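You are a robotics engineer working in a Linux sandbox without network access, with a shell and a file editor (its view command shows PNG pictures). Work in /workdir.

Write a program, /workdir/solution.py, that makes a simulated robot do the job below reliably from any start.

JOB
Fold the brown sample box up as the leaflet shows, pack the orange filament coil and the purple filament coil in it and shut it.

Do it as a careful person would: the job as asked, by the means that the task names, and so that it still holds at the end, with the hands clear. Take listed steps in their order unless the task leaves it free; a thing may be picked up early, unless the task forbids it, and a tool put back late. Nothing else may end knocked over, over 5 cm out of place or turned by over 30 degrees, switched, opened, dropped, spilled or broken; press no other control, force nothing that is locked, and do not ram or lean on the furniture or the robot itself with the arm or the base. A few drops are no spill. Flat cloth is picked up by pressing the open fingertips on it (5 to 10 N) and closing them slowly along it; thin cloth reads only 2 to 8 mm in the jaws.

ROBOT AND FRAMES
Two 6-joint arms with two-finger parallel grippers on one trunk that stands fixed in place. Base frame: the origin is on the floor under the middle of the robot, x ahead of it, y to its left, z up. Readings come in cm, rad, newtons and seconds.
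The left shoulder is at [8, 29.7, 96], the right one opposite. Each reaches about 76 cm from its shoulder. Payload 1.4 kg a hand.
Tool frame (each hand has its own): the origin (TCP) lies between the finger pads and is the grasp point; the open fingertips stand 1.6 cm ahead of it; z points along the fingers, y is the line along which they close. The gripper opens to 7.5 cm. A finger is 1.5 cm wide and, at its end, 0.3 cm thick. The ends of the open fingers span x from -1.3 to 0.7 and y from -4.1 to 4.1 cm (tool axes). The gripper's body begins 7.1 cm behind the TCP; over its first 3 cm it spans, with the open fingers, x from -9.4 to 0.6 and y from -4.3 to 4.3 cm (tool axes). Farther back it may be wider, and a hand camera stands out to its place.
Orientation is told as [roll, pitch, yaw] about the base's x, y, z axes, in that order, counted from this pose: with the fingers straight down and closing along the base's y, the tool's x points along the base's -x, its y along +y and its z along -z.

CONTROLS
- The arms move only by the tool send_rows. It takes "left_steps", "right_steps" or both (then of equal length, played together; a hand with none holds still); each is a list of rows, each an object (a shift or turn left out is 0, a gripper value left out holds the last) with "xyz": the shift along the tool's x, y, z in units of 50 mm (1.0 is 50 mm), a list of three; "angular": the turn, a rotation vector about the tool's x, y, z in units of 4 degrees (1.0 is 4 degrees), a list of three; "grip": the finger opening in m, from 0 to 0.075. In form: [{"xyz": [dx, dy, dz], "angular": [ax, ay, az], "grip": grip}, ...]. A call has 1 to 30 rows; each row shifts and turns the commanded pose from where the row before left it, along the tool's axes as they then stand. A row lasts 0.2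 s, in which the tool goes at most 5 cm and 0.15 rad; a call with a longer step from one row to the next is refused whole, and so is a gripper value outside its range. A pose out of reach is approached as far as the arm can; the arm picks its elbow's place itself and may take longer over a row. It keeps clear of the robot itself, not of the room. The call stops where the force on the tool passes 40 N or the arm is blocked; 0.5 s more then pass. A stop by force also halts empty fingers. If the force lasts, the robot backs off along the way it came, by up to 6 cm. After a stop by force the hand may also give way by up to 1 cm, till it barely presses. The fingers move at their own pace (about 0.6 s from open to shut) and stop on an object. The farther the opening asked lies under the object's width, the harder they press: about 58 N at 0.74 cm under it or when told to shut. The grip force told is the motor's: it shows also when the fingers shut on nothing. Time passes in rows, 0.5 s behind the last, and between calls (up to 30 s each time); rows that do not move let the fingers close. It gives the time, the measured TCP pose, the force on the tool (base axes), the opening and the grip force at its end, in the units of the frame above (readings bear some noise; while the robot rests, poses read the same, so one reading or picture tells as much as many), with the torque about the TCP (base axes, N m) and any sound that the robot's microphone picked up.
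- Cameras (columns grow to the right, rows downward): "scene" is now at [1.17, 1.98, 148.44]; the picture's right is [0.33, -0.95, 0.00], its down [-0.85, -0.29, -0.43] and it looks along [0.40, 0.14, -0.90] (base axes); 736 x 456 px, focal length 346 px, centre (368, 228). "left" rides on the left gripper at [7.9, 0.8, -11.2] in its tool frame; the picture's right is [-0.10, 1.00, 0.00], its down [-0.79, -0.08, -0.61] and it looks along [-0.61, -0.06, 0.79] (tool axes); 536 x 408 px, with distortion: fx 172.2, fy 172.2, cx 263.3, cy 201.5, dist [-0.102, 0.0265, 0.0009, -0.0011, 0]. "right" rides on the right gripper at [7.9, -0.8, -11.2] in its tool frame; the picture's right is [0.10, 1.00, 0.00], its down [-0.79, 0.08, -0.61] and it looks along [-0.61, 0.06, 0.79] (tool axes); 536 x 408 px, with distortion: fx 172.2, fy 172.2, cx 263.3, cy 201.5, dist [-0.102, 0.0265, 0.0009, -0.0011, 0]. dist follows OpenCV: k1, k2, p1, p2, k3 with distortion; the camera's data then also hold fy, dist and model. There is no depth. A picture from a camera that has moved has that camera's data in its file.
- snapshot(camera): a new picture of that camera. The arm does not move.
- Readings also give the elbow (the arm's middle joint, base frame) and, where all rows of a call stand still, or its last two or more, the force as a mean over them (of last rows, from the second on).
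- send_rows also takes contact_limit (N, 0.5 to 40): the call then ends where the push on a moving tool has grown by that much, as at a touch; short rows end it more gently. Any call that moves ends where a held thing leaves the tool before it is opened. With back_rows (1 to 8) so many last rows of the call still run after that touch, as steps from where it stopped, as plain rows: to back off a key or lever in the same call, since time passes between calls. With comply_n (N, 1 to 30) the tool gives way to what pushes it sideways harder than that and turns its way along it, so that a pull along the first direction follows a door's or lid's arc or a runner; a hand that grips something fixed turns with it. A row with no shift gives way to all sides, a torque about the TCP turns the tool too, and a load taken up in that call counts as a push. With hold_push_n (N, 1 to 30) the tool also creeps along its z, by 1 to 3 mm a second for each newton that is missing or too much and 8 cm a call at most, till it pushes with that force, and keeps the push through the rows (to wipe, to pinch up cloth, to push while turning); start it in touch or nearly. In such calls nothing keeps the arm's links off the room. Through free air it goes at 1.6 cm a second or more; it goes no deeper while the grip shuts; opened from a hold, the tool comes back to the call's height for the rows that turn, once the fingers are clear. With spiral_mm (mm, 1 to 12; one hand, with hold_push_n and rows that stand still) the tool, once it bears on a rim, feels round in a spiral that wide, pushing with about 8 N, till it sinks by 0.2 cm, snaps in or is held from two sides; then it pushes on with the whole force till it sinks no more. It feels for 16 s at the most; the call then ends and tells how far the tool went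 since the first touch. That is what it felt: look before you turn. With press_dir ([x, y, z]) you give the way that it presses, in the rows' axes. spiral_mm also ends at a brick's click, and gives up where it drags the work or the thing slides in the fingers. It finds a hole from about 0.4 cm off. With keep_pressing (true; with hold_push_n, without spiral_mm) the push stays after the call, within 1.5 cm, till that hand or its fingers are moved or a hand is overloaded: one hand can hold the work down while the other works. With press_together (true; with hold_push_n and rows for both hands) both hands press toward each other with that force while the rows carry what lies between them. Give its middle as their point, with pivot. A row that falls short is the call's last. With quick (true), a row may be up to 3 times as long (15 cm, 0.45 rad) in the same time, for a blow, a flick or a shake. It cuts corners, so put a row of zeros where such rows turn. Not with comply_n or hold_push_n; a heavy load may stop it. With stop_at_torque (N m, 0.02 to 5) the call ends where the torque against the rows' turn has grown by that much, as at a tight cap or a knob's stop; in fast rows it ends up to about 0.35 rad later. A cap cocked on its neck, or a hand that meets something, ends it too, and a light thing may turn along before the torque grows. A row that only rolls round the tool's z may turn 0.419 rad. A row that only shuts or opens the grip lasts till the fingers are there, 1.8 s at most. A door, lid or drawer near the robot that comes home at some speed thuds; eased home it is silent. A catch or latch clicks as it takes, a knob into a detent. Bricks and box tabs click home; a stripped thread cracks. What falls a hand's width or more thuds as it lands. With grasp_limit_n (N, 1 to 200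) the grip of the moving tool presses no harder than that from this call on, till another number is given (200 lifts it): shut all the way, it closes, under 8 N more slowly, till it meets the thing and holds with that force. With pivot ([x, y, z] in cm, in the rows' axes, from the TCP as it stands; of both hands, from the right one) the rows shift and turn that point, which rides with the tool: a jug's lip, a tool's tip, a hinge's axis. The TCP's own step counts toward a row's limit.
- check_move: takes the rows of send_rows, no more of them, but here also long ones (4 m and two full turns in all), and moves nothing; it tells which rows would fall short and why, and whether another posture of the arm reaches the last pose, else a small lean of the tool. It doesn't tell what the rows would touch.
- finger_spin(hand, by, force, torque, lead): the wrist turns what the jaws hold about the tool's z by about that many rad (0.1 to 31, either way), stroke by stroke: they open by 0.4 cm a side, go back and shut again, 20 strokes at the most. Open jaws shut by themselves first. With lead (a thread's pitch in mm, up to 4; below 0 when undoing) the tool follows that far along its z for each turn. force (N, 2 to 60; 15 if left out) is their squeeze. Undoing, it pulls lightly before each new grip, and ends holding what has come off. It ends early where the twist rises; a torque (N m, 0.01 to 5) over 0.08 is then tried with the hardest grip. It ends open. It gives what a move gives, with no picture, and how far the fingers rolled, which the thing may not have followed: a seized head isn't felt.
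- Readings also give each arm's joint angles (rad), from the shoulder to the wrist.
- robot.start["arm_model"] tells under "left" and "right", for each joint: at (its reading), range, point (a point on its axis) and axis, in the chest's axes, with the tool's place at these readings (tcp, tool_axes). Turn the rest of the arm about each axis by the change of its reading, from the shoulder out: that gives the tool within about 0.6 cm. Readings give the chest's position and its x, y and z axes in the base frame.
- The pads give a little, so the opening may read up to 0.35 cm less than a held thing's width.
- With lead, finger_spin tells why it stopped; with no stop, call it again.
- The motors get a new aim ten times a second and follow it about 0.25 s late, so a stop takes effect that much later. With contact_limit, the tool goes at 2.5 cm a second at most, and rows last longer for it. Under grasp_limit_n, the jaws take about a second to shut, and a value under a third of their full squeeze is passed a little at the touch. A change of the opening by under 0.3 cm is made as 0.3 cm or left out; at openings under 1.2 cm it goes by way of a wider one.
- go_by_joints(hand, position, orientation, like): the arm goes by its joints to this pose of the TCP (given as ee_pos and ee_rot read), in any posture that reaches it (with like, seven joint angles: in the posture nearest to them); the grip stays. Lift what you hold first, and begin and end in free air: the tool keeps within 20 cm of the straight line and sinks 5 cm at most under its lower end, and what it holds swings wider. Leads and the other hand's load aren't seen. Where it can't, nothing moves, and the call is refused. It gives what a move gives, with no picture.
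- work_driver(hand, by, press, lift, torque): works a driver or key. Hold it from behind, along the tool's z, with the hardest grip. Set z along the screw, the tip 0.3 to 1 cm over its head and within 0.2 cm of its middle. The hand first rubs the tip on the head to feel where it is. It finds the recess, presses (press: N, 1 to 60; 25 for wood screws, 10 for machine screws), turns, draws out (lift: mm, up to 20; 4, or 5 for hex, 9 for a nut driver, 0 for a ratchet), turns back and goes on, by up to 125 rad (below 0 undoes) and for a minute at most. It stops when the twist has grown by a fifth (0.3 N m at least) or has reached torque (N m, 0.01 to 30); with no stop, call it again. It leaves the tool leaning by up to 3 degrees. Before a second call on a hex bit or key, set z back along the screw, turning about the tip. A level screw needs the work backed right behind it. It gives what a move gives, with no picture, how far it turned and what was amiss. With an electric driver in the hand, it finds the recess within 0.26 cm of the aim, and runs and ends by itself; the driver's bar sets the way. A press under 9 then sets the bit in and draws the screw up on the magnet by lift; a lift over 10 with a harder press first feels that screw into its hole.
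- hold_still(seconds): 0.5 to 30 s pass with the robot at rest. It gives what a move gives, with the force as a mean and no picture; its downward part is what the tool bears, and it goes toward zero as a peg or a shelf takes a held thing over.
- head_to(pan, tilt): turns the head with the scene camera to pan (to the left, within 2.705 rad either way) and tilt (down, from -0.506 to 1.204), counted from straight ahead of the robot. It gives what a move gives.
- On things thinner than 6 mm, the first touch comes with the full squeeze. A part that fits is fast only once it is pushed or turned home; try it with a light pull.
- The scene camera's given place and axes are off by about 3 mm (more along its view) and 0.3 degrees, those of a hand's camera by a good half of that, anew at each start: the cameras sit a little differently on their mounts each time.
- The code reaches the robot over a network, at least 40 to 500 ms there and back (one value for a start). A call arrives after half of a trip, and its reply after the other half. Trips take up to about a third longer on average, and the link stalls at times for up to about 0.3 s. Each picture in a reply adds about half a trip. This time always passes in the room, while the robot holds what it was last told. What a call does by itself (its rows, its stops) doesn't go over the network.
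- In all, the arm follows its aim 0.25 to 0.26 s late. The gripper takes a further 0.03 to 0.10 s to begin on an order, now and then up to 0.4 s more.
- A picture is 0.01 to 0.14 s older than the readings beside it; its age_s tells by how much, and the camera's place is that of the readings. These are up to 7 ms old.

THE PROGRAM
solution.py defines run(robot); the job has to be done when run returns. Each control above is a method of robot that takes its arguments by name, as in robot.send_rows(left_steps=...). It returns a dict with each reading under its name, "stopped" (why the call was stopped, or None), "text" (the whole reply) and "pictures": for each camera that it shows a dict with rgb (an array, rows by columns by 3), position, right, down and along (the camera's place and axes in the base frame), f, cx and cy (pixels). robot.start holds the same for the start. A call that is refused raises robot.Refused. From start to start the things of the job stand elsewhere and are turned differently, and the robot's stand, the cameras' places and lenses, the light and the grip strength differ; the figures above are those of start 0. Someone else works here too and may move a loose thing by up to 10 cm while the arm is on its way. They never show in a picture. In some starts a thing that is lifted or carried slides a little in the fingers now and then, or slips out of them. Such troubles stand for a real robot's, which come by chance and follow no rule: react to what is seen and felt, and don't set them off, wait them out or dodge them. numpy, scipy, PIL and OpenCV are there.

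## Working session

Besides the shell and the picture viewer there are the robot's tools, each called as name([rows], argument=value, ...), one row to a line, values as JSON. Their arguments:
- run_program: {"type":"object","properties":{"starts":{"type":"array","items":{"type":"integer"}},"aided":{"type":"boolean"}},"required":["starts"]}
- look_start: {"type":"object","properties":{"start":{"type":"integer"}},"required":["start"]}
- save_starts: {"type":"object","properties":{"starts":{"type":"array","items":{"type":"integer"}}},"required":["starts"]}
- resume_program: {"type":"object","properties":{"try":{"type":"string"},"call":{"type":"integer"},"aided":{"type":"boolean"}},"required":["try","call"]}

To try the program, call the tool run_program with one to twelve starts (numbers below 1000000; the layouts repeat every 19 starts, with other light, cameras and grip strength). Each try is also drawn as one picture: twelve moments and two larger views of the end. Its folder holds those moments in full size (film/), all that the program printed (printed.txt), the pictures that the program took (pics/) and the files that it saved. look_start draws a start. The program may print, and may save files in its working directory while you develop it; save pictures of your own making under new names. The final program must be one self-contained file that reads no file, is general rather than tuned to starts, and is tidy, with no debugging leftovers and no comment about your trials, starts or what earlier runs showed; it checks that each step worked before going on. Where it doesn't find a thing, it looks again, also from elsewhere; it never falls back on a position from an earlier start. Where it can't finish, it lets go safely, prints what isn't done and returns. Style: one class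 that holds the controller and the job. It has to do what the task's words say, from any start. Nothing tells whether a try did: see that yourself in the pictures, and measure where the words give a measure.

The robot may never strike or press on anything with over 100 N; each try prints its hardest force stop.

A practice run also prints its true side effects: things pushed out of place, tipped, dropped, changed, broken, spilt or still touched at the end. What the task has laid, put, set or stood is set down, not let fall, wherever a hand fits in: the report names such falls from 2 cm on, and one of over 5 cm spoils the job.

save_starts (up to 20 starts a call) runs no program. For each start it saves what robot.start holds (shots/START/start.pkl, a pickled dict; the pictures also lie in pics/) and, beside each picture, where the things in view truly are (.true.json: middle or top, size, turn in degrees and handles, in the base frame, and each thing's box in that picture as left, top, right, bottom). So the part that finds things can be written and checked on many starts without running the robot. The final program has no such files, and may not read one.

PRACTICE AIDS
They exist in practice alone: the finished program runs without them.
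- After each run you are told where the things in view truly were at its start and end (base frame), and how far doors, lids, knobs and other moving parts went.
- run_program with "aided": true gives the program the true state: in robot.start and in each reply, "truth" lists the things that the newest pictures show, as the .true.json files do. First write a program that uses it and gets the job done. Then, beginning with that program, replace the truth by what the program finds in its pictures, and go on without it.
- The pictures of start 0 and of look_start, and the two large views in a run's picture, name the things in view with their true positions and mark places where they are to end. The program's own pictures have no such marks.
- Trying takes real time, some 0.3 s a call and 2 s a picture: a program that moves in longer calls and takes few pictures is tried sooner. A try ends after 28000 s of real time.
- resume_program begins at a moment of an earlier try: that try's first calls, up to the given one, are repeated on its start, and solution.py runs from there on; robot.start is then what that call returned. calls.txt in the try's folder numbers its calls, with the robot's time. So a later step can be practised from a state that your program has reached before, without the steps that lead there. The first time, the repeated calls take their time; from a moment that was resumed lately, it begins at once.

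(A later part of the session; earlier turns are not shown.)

View /workdir/m.png

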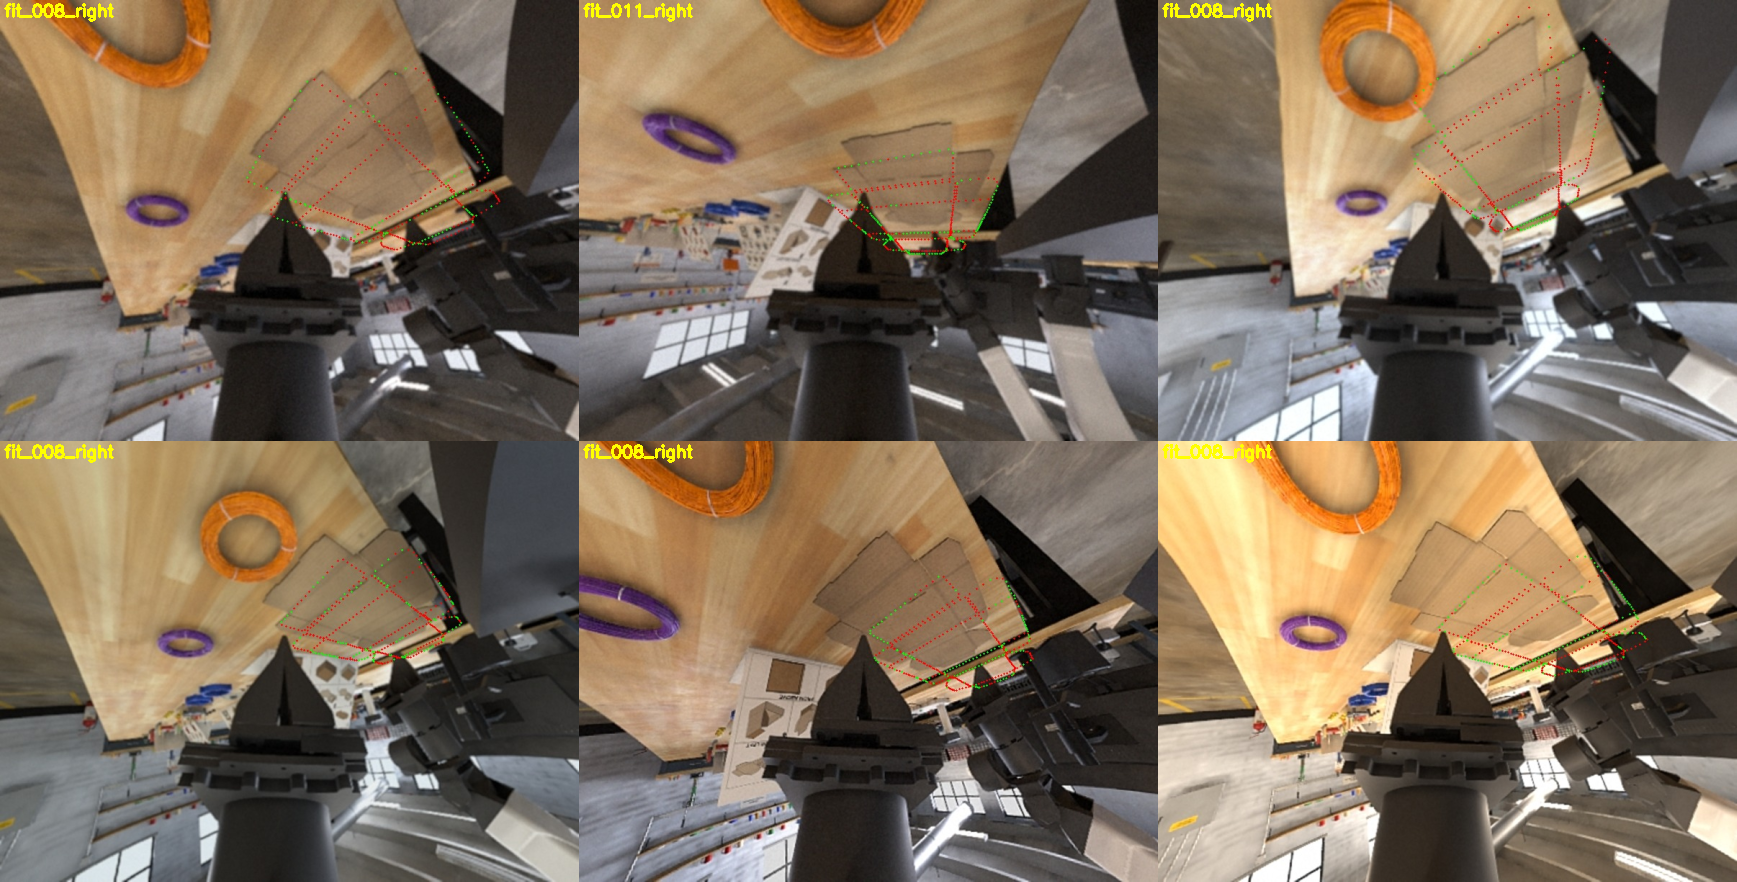

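```bash
cd /workdir && ls && wc -l src/*.py && cat final.sh build.sh && cat src/b_ctrl.py
```

```text
__pycache__
an.py
build.sh
c_job_033.py
c_job_034.py
c_job_046.py
c_job_049.py
c_job_054.py
c_job_056.py
cache
cal.pkl
cal.py
cal2.pkl
cal2.py
cal3.py
d9.py
det.py
det2.py
dry.py
ed.py
errs.py
ev.py
evd.py
evs.py
exp.py
exp_026.py
exp_029.py
exp_033.py
exp_038.py
exp_039.py
exp_044.py
exp_046.py
exp_047.py
exp_050.py
exp_052.py
exp_054.py
exp_056.py
exp_071.py
exp_074.py
exp_base.py
exp_plain.py
f2.py
f3.py
f4.py
f5.py
f6.py
f7.py
feas.py
final.sh
fr.py
geo.py
k.txt
kin.py
lag.py
lay.py
ld.py
lf.py
lib0.py
lib1.py
lk.sh
m.png
mkcache.py
mont.py
oor.py
outl.py
pics
rep.py
runs
shots
solution.py
src
src_065
src_071
src_074
src_076
st.sh
start0
t1.py
t10.py
t2.py
t3.py
t4.py
t5.pkl
t5.py
t6.py
t7.py
t8.py
t9.py
tab.py
top.py
tr.py
tr.sh
trk.py
v
vis0.py
w2.py
wings.py
   462 src/a_head.py
   463 src/b_ctrl.py
   848 src/c_job.py
   118 src/dev.py
  1891 total
#!/bin/sh
cd /workdir
{ cat src/a_head.py src/b_ctrl.py src/c_job.py | grep -v '# DEV$' | python3 -c "
import sys
s=sys.stdin.read()
old='''along=along, pixel=pixel, normal=normal, offsets=offsets,
                           response=response, by_state=by_state, by_camera=by_camera, crease=crease, facing=facing)'''
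new='''along=along, crease=crease, facing=facing, offsets=offsets,
                           response=response, by_state=by_state, by_camera=by_camera)'''
assert old in s
sys.stdout.write(s.replace(old,new))"
printf '\n\ndef run(robot):\n    BoxPacker(robot).work()\n'; } > solution.py
python3 -m py_compile solution.py
#!/bin/sh
cd /workdir; cat src/a_head.py src/b_ctrl.py src/c_job.py src/dev.py exp.py > solution.py; python3 -m py_compile solution.py


class BoxPacker:
    """Drives the arms, keeps the estimate and does the job."""

    def __init__(self, robot):
        self.robot = robot
        self.now = robot.start
        self.arms = {hand: arm_of(robot.start, hand) for hand in HANDS}
        self.state = np.zeros(SIZE)
        spread = np.zeros(SIZE)
        for hand in HANDS:
            spread[ERRORS[hand]] = [0.025, 0.025, 0.025, 0.05, 0.05, 0.05, 0.5, 0.5, 0.3, 0.12, 0.12, 0.12]
        spread[HEAD] = [0.25, 0.25, 0.35, 0.004, 0.004, 0.004]
        self.cov = np.diag(spread ** 2)
        self.sent = {hand: self.read_pose(hand) for hand in HANDS}  # the pose that the robot was last told
        self.unsure = {hand: True for hand in HANDS}  # whether its commanded pose may be another by now
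        self.meant = {}  # the pose and grip at the end of the last plan
        self.aim = {hand: self.joints(hand) for hand in HANDS}
        self.lead = {hand: np.zeros(6) for hand in HANDS}  # the way in which each joint last went
        self.bias = {hand: np.zeros(6) for hand in HANDS}  # how far the joints are led to make the push
        self.grip = {hand: OPEN for hand in HANDS}
        self.push = {hand: NO_PUSH for hand in HANDS}
        self.clicks = 0
        self.is_shut = False
        self.wary = True  # false when the head has just seen the things where the hand's camera missed them
        self.sprung = {}
        self.table = self.near_x = self.far_x = self.front_place = self.lid_place = None
        self.coils = {}

    # ---- arms ----

    def joints(self, hand):
        return np.array(self.now[hand + "_joint angles"])[JOINTS]

    def gap(self, hand):
        return self.now[hand + "_finger_gap"]

    def read_pose(self, hand):
        return (np.array(self.now[hand + "_ee_pos"], float),
                Rotation.from_euler("xyz", self.now[hand + "_ee_rot"]).as_matrix() @ DOWN)

    def true_chain(self, hand, joints, state=None):
        """forward() for these readings, with the arm's estimated errors."""
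        errors = (self.state if state is None else state)[ERRORS[hand]]
        tcp, tool, points, axes = forward(self.arms[hand], joints + errors[:6] + sag(self.arms[hand], joints))
        return tcp + errors[6:9], tool, points + errors[6:9], axes

    def pose(self, hand):
        return self.true_chain(hand, self.joints(hand))[:2]

    def aimed(self, hand):
        return self.true_chain(hand, self.aim[hand])[:2]

    def solve(self, hand, position, rotation, joints=None):
        """The readings at which the tool truly has this pose, and by how much it is missed."""
        arm, errors = self.arms[hand], self.state[ERRORS[hand]]
        joints = self.aim[hand] if joints is None else joints
        offset = errors[:6] + sag(arm, joints)
        low, high = arm.limits[:, 0] + 0.05, arm.limits[:, 1] - 0.05
        low[ELBOW] = 0.42
        joints, miss = inverse(arm, position - errors[6:9], rotation, joints + offset, low + offset, high + offset)
        return joints - offset, miss

    def plan(self, hand, waypoints, usual):
        """The rows along straight lines through the waypoints."""
        (position, rotation), joints = self.aimed(hand), self.aim[hand]
        grip, push, rows = self.grip[hand], self.push[hand], []
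        for goal in waypoints:
            twist = rotvec(goal.rotation @ rotation.T)
            goal_grip = grip if goal.grip is None else goal.grip
            step = goal.step or usual
            count = int(max(1, np.ceil(max(np.linalg.norm(goal.position - position) / step,
                                           np.linalg.norm(twist) / min(0.11, 0.07 * step),
                                           np.linalg.norm(goal.push - push) / 4, abs(goal_grip - grip) / 2.0))))
            count = 1 if step == ONE_ROW else count
            for part in np.arange(1, count + 1) / count:
                joints = self.solve(hand, position + part * (goal.position - position),
                                    turn(part * twist) @ rotation, joints)[0]
                rows.append(Row(joints, grip + part * (goal_grip - grip), push + part * (goal.push - push),
                                goal.contact))
            position, rotation, grip, push = goal.position, goal.rotation, goal_grip, goal.push
        return rows

    def command(self, hand, row):
        """The pose to command for a row: the soft joints are led by their friction and by the wanted push."""
        arm = self.arms[hand]
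        tcp, tool, points, axes = forward(arm, row.joints)
        slope = jacobian(tcp + tool @ row.contact, points, axes)[:3]
        bias = row.push @ slope / JOINT_STIFFNESS
        bias *= MOST_LEAD / max(np.linalg.norm(slope @ bias), MOST_LEAD)
        change = row.joints + bias - self.aim[hand] - self.bias[hand]
        self.lead[hand] = np.clip(self.lead[hand] + change / 0.008, -1, 1)
        self.aim[hand], self.bias[hand], self.grip[hand], self.push[hand] = row.joints, bias, row.grip, row.push
        joints = np.clip(row.joints + bias + self.lead[hand] * JOINT_FRICTION, *(arm.limits + [0.01, -0.01]).T)
        return forward(arm, joints)[:2]

    def subdivided(self, targets):
        """The commanded poses and grips, with more put between those that are too far apart for one row."""
        poses, dense = dict(self.sent), []
        for target in targets:
            moves = {hand: (position - poses[hand][0], rotvec(poses[hand][1].T @ rotation))
                     for hand, (position, rotation, _) in target.items()}
            count = int(max(max(np.linalg.norm(shift) / 4.9, np.linalg.norm(twist) / 0.147)
                            for shift, twist in moves.values())) + 1
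            dense += [{hand: (poses[hand][0] + part * shift, poses[hand][1] @ turn(part * twist), target[hand][2])
                       for hand, (shift, twist) in moves.items()} for part in np.arange(1, count + 1) / count]
            poses.update(dense[-1])
        return dense

    def call(self, control, **arguments):
        """Use one of the robot's controls. A stop resets the commanded poses of both arms."""
        self.now = control(**arguments)
        self.clicks += str(self.now.get("heard")).count("click")
        if self.now["stopped"]:
            self.sent = {hand: self.read_pose(hand) for hand in HANDS}
            self.unsure = {hand: True for hand in HANDS}

    def send(self, targets, **options):
        """One call of send_rows."""
        rows = {hand + "_steps": [] for hand in targets[0]}
        for target in targets:
            for hand, (position, rotation, grip) in target.items():
                before, axes = self.sent[hand]
                rows[hand + "_steps"].append({"xyz": ((position - before) @ axes / 5).tolist(),
                                              "angular": (np.degrees(rotvec(axes.T @ rotation)) / 4).tolist(),
                                              "grip": float(np.clip(grip / 100, 0, 0.075))})
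                self.sent[hand] = (position, rotation)
        self.call(self.robot.send_rows, **rows, **options)

    def play(self, plans, **options):
        """Send the planned rows. Card that slides in the jaws, or a pose missed by a little, halts nothing."""
        targets = [{hand: (*self.command(hand, rows[min(index, len(rows) - 1)]), self.grip[hand])
                    for hand, rows in plans.items()} for index in range(max(map(len, plans.values())))]
        self.meant.update(targets[-1])
        missed = 0.0
        while targets:
            eased = {hand: meant for hand, meant in self.meant.items()
                     if self.push[hand].any() and np.linalg.norm(meant[0] - self.sent[hand][0]) > 0.05}
            targets = self.subdivided([{**eased, **target} for target in targets])
            batch, targets = targets[:30], targets[30:]
            self.send(batch, **options)
            stopped, text = self.now["stopped"], self.now["text"]
            short = re.search(r"as far as the arm can: rows? (\d+)(?:.*?short by ([\d.]+) cm and ([\d.]+) rad)?", text)
            if stopped:
                row = re.search(r"stopped in row (\d+)", text)
                targets = batch[min(int(row[1]) if row else 0, len(batch) - 1):] + targets
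                missed += 0.4 if "left the tool" in stopped else np.inf
            elif short:
                targets = batch[int(short[1]):] + targets
                self.sent.update({hand: target[:2] for hand, target in batch[int(short[1]) - 1].items()})
                self.unsure.update({hand: True for hand in batch[0]})
                missed += float(short[2] or 1) + 5 * float(short[3] or 0)
            if missed > MOST_MISSED:
                for hand in plans:
                    self.forget(hand)
                    if self.grip[hand] or self.now[hand + "_grip_force"] < 15:
                        self.grip[hand] = min(self.gap(hand), OPEN)
                raise Halted(stopped or "a pose is out of reach")

    def forget(self, hand):
        """Plan on from where the hand is."""
        self.aim[hand] = self.joints(hand)
        self.lead[hand], self.bias[hand], self.push[hand] = np.zeros(6), np.zeros(6), NO_PUSH

    def anchor(self, hand):
        """In free air: if the commanded pose is in doubt, command the present pose anew."""
        if self.unsure[hand] or np.linalg.norm(self.pose(hand)[0] - self.aimed(hand)[0]) > ASTRAY:
            position, rotation = self.read_pose(hand)
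            with suppress(self.robot.Refused):
                self.call(self.robot.go_by_joints, hand=hand, position=position.tolist(),
                          orientation=self.now[hand + "_ee_rot"], like=self.now[hand + "_joint angles"])
                if not self.now["stopped"]:
                    self.sent[hand], self.unsure[hand] = (position, rotation), False
                self.forget(hand)

    def move(self, step=2.5, left=None, right=None, **options):
        """Take one or both hands through their waypoints."""
        self.play({hand: self.plan(hand, path, step) for hand, path in zip(HANDS, (left, right)) if path}, **options)

    def insist(self, **paths):
        """Move; after a halt, go on to the end of the paths with less push."""
        for _ in range(3):
            with suppress(Halted):
                return self.move(**paths)
            paths = {hand: [path[-1]._replace(push=0.7 * path[-1].push, step=1)] for hand, path in paths.items()}
        raise Halted("the hand is blocked")

    def reach(self, hand, path):
        """Move, and press on a little where friction leaves the hand short of the path's end."""
        self.move(**{hand: path})
        short = path[-1].position - self.pose(hand)[0]
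        if np.linalg.norm(short) > 0.9:
            self.move(**{hand: [path[-1]._replace(push=5 * unit(short))] * 2})

    def pinch(self, hand, path):
        """Shut the jaws on the card at the path's end."""
        self.reach(hand, path)
        self.move(**{hand: [path[-1]._replace(grip=grip, step=None) for grip in (0.3, 0)]})
        self.check_grasp(hand)

    def swing(self, **goals):
        """Go through free air by the joints, the fingertips no lower than at both ends."""
        def height(position, rotation):
            return (position + rotation @ TIPS)[2]

        plans, ends, lowest = {}, {}, {}
        for hand, goal in goals.items():
            lowest[hand] = min(height(*self.aimed(hand)), height(*goal[:2]))
            self.anchor(hand)
            ends[hand] = self.solve(hand, goal.position, goal.rotation)[0]
        count = int(max(np.abs(joints - self.aim[hand]).max() for hand, joints in ends.items()) / 0.08) + 2
        for hand, joints in ends.items():
            grip = self.grip[hand] if goals[hand].grip is None else goals[hand].grip
            path = np.linspace(self.aim[hand], joints, count + 1)[1:]
            for between in path[:-1]:
                position, rotation = self.true_chain(hand, between)[:2]
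                sunk = lowest[hand] - height(position, rotation)
                if sunk > 0.2:
                    between[:] = self.solve(hand, position + [0, 0, sunk], rotation, between)[0]
            plans[hand] = [Row(between, grip, NO_PUSH, TIPS) for between in path]
        self.play(plans)

    def wait(self, seconds):
        self.call(self.robot.hold_still, seconds=seconds)

    def back_off(self, hand, height=12):
        """Let go and rise into free air; shut, empty fingers stay shut."""
        grip = OPEN if self.gap(hand) > EMPTY else 0.0
        for _ in range(3):
            position, rotation = self.aimed(hand)
            rise = np.array([0, 0, TABLE + height - position[2]])
            with suppress(Halted):
                if rise[2] > 1:
                    path = [Waypoint(position + part * rise, rotation, grip, NO_PUSH, TIPS, ONE_ROW if part < 1 else 2)
                            for part in (0.02, 0.04, 0.06, 0.1, 1)]
                    self.move(**{hand: path}, grasp_limit_n=200)
                break
        self.anchor(hand)

    def check_grasp(self, hand, least=EMPTY, most=1.3):
        if not least < self.gap(hand) < most:
            raise Halted("the jaws do not hold what they should")

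    # ---- the box frame ----

    def point(self, u, v, w):
        return yawed(self.state[2]) @ [u, v, w] + [self.state[0], self.state[1], TABLE]

    def local(self, point):
        return (point - self.point(0, 0, 0)) @ yawed(self.state[2])

    def at(self, tip, rotation, grip=None, aside=0.0, push=(0, 0, 0), step=None):
        """The waypoint that puts the fingertips (or a point aside of them along the tool's y) at a place on the box."""
        yaw, contact = yawed(self.state[2]), np.array([0, aside, TIP])
        return Waypoint(self.point(*tip) - yaw @ rotation @ contact, yaw @ rotation, grip, yaw @ push, contact, step)

    @staticmethod
    def above(x, y, height, rotation, grip=None, step=None, press=0.0):
        """The waypoint that puts the fingertips so high over a place on the table."""
        return Waypoint([x, y, TABLE + height] - rotation @ TIPS, rotation, grip, np.array([0, 0, -press]), TIPS, step)

    def tip(self, hand, aside=0.0):
        position, rotation = self.pose(hand)
        return self.local(position + rotation @ [0, aside, TIP])

    def fold(self, name):
        return self.state[FOLDS.start + NAMES.index(name)]

    def expect(self, name, angle, spread):
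        """Set a fold's estimate to what a move should have made of it, for the next picture to check."""
        index = FOLDS.start + NAMES.index(name)
        self.cov[index, :] = self.cov[:, index] = 0
        self.state[index], self.cov[index, index] = angle, spread ** 2

    def off_place(self, place):
        """How far the box is from this x, y and yaw."""
        return np.linalg.norm((self.state[BOX] - place) * [1, 1, 0.4])

    def loosen(self, shift, yaw):
        """Allow that the box has slid by about so much."""
        self.cov[BOX, BOX] += np.diag([shift, shift, yaw]) ** 2

    # ---- seeing ----

    def picture(self, name):
        return camera_of(self.robot.snapshot(camera=name)["pictures"][name])

    def corrected(self, name, camera, state):
        """The camera where it truly is by this state, and how its shift and turn depend on the state.

        Six more entries behind the state hold what the arm's errors do not explain in this one picture."""
        slope = np.hstack([np.zeros((6, SIZE)), np.eye(6)])
        position, axes = camera.position, camera.axes
        if name in HANDS:
            read_tcp, read_tool = forward(self.arms[name], self.joints(name))[:2]
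            tcp, tool, points, joint_axes = self.true_chain(name, self.joints(name), state)
            position = tcp + tool @ ((position - read_tcp) @ read_tool + state[ERRORS[name]][9:])
            axes = tool @ read_tool.T @ axes
            slope[:, ERRORS[name]] = np.hstack([jacobian(position, points, joint_axes),
                                                np.vstack([np.hstack([np.eye(3), tool]), np.zeros((3, 6))])])
        else:
            position, axes = position + state[HEAD][:3], turn(state[HEAD][3:]) @ axes
            slope[:, HEAD] = np.eye(6)
        moved = {"position": position + state[SIZE:SIZE + 3], "axes": turn(state[SIZE + 3:]) @ axes}
        return SimpleNamespace(**{**vars(camera), **moved}), slope

    def fit(self, name, camera, guess, guess_cov):
        """Lay the box's edges on a picture, beginning with a guess."""
        features = colour_features(camera.rgb)
        prior = np.r_[guess, np.zeros(6)]
        unexplained = np.repeat([0.12, 0.006] if name in HANDS else [0.02, 0.0003], 3)
        cov = np.diag(np.r_[np.zeros(SIZE), unexplained ** 2] + 1e-8)
        cov[:SIZE, :SIZE] += guess_cov
        information = np.linalg.inv(cov)
        state = prior.copy()
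        spreads = np.sqrt(np.diag(cov)[FOLDS])

        def look(reach, panels=None):
            view, slope = self.corrected(name, camera, state)
            edges = edge_profiles(view, features, state, reach, panels)
            if edges is not None:
                edges.slope = edges.by_camera @ slope
                edges.slope[:, :FOLDS.stop] += edges.by_state
            return edges

        # Place the panels whose folds are known, then search each doubtful fold, then refine all together.
        sure = ~(CARRIED & (spreads > 4)).any(1)
        edges = look(1, sure)
        if edges is not None:
            rigid = cov.copy()
            rigid[FOLDS, :] = rigid[:, FOLDS] = 0
            doubt = np.sqrt(np.percentile(np.einsum("ni,ij,nj->n", edges.slope, rigid, edges.slope), 75))
            if doubt > 2:
                state += self.best_guess(look(min(int(3 * doubt) + 3, 45), sure), rigid)
        for index in np.flatnonzero(spreads > 4):
            sure = ~(CARRIED & (spreads > 4) & (np.arange(len(NAMES)) > index)).any(1)
            angles = state[FOLDS.start + index] + np.arange(-9 * spreads[index], 4.01 * spreads[index], 2.5)
            scores = []
            for angle in angles[angles > -4]:
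                state[FOLDS.start + index] = angle
                edges = look(2, CARRIED[:, index] & sure)
                found = 0 if edges is None else panel_match(edges, index)
                scores.append(found - min(0.15 * ((angle - prior[FOLDS.start + index]) / spreads[index]) ** 2, 1.2))
            state[FOLDS.start + index] = angles[angles > -4][np.argmax(scores)]
        for reach in (8, 5, 4, 3, 3):
            edges = look(reach)
            if edges is None:
                return Fit(0.0, guess, guess_cov)
            response = np.maximum(edges.response - 0.12 - (reach > 5) * np.median(edges.response, 1, keepdims=True), 0)
            step = np.zeros(len(state))
            for width in reach / np.array([2, 2, 3]):
                expected = edges.slope @ step
                window = np.exp(-(edges.offsets - expected[:, None]) ** 2 / (2 * max(width, 1.5) ** 2))
                peak = (response * window).argmax(1)
                near = response ** 4 * (np.abs(edges.offsets - edges.offsets[peak][:, None]) < 1.6)
                offset = near @ edges.offsets / (near.sum(1) + 1e-12)
                weight = np.minimum(response[np.arange(len(peak)), peak] / 0.2, 1)
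                weight = weight / (1 + ((offset - expected) / max(width / 2, 0.7)) ** 2)
                total = edges.slope.T @ (edges.slope * weight[:, None]) / 4 + information
                step = np.linalg.solve(total, edges.slope.T @ (weight * offset) / 4 - information @ (state - prior))
            state += step
        self.drawn = (self.corrected(name, camera, state)[0], state, edges, offset, weight)  # DEV
        wide = look(7) or edges
        clear = wide.response[:, np.abs(wide.offsets) <= 1].max(1) - np.median(wide.response, 1) > 0.08
        share = sum(found.sum() / (each.response.any(1).sum() + 20)
                    for found, each in ((weight > 0.4, edges), (clear, wide))) / 2
        return Fit(share, state[:SIZE], np.linalg.inv(total)[:SIZE, :SIZE])

    def adopt(self, fits):
        """Make the best of these fits the estimate, if it shows the box."""
        best = max(fits, key=lambda fit: fit.share)
        if best.share > FOUND:
            self.state, self.cov = best.state, best.cov
        return best.share > FOUND

    def track(self, name, camera):
        """Update the estimate from a picture; where the edges fit poorly, also try the box farther off."""
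        fits = [self.fit(name, camera, self.state, self.cov)]
        for shift, yaw in ((1.5, 3), (3, 6)):
            if max(fit.share for fit in fits) < SURE:
                cov = self.cov.copy()
                cov[BOX, BOX] += np.diag([shift, shift, yaw]) ** 2
                fit = self.fit(name, camera, self.state, cov)
                fits.append(fit._replace(share=fit.share - 0.02 * shift))
        return self.adopt(fits)

    @staticmethod
    def best_guess(edges, cov):
        """The step within a wide uncertainty that lays most edges on something like them."""
        random = np.random.default_rng(0)
        values, vectors = np.linalg.eigh(cov)
        root = vectors * np.sqrt(np.maximum(values, 0))
        _, strengths, directions = np.linalg.svd(edges.slope @ root, full_matrices=False)
        basis = root @ directions[:6].T
        slope = edges.slope @ basis
        strengths = np.maximum(strengths[:basis.shape[1]] / np.sqrt(len(slope)), 1e-3)
        response = np.maximum(np.minimum(edges.response, 0.7) - np.median(edges.response, 1, keepdims=True), 0)
        guesses = random.normal(size=(6000, basis.shape[1])) * 1.3
        for blur, keep in ((4, 150), (3, 60), (2, 20), (1, 5), (0.7, 1)):
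            smooth = cv2.GaussianBlur(response, (0, 0), sigmaX=2 * blur, sigmaY=1e-3) * np.sqrt(blur + 1)
            index = np.rint((guesses @ slope.T - edges.offsets[0]) * 2).astype(int).clip(0, len(edges.offsets) - 1)
            score = smooth[np.arange(len(slope)), index].sum(1) - 0.3 * (guesses ** 2).sum(1)
            best = guesses[np.argsort(-score)[:keep]]
            guesses = np.repeat(best, 3000 // keep, 0)
            scatter = random.normal(size=guesses.shape) * np.minimum(0.5 * blur / strengths, 0.5)
            guesses = np.vstack([best, guesses + scatter])
        return basis @ best[0]

    def glance(self, hand):
        return self.track(hand, self.picture(hand))

    def look(self, hand):
        """See the box from that hand, and halt the step if it is not about where it was."""
        if not self.glance(hand) and self.wary:
            raise Halted("the box is not where it was")

    def rectified(self, name, camera):
        """The camera where it truly is by the estimate."""
        return self.corrected(name, camera, np.r_[self.state, np.zeros(6)])[0]

    def park(self, *hands):
        for hand in hands:
            self.back_off(hand, 17)
        self.swing(**{hand: self.above(*PARKED[hand], 20, lean(0, pitch=15)) for hand in hands})

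    def overviews(self):
        """Pictures from the head, turned one way after the other."""
        for pan, tilt in HEAD_TURNS:
            if np.abs(np.subtract(self.now["head pan, tilt"], (pan, tilt))).max() > 0.03:
                self.call(self.robot.head_to, pan=pan, tilt=tilt)
            yield self.picture("scene")

    def locate(self, turns):
        """With the hands out of the way, search the table for the box, turned by any of so many degrees."""
        self.park(*HANDS)
        cov = self.cov.copy()
        cov[BOX, :] = cov[:, BOX] = 0
        cov[BOX, BOX] = np.diag([1.0, 1.0, 2.5]) ** 2
        for camera in self.overviews():
            places = [self.state[BOX]] + likely_places(self.rectified("scene", camera), self.state, turns)
            if self.adopt([self.fit("scene", camera, np.r_[place, self.state[BOX.stop:]], cov) for place in places]):
                return self.rectified("scene", camera)
        raise Stuck("the box cannot be found")

    def find_coils(self, *colours):
        """Search the table for these coils; one that lies level nowhere may lean on the box."""
        missing = set(colours)
        self.park("right")
        for camera in self.overviews():
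            for colour in list(missing):
                middle = find_coil(self.rectified("scene", camera), colour)
                if middle is not None:
                    self.coils[colour] = middle
                    missing.remove(colour)
            if not missing:
                return
            self.park("left")
        for colour in missing:
            middle = find_leaning_coil(self.rectified("scene", camera), colour, self.state[BOX])
            if middle is None:
                raise Stuck(f"the {colour} coil cannot be found")
            self.coils[colour] = middle
```

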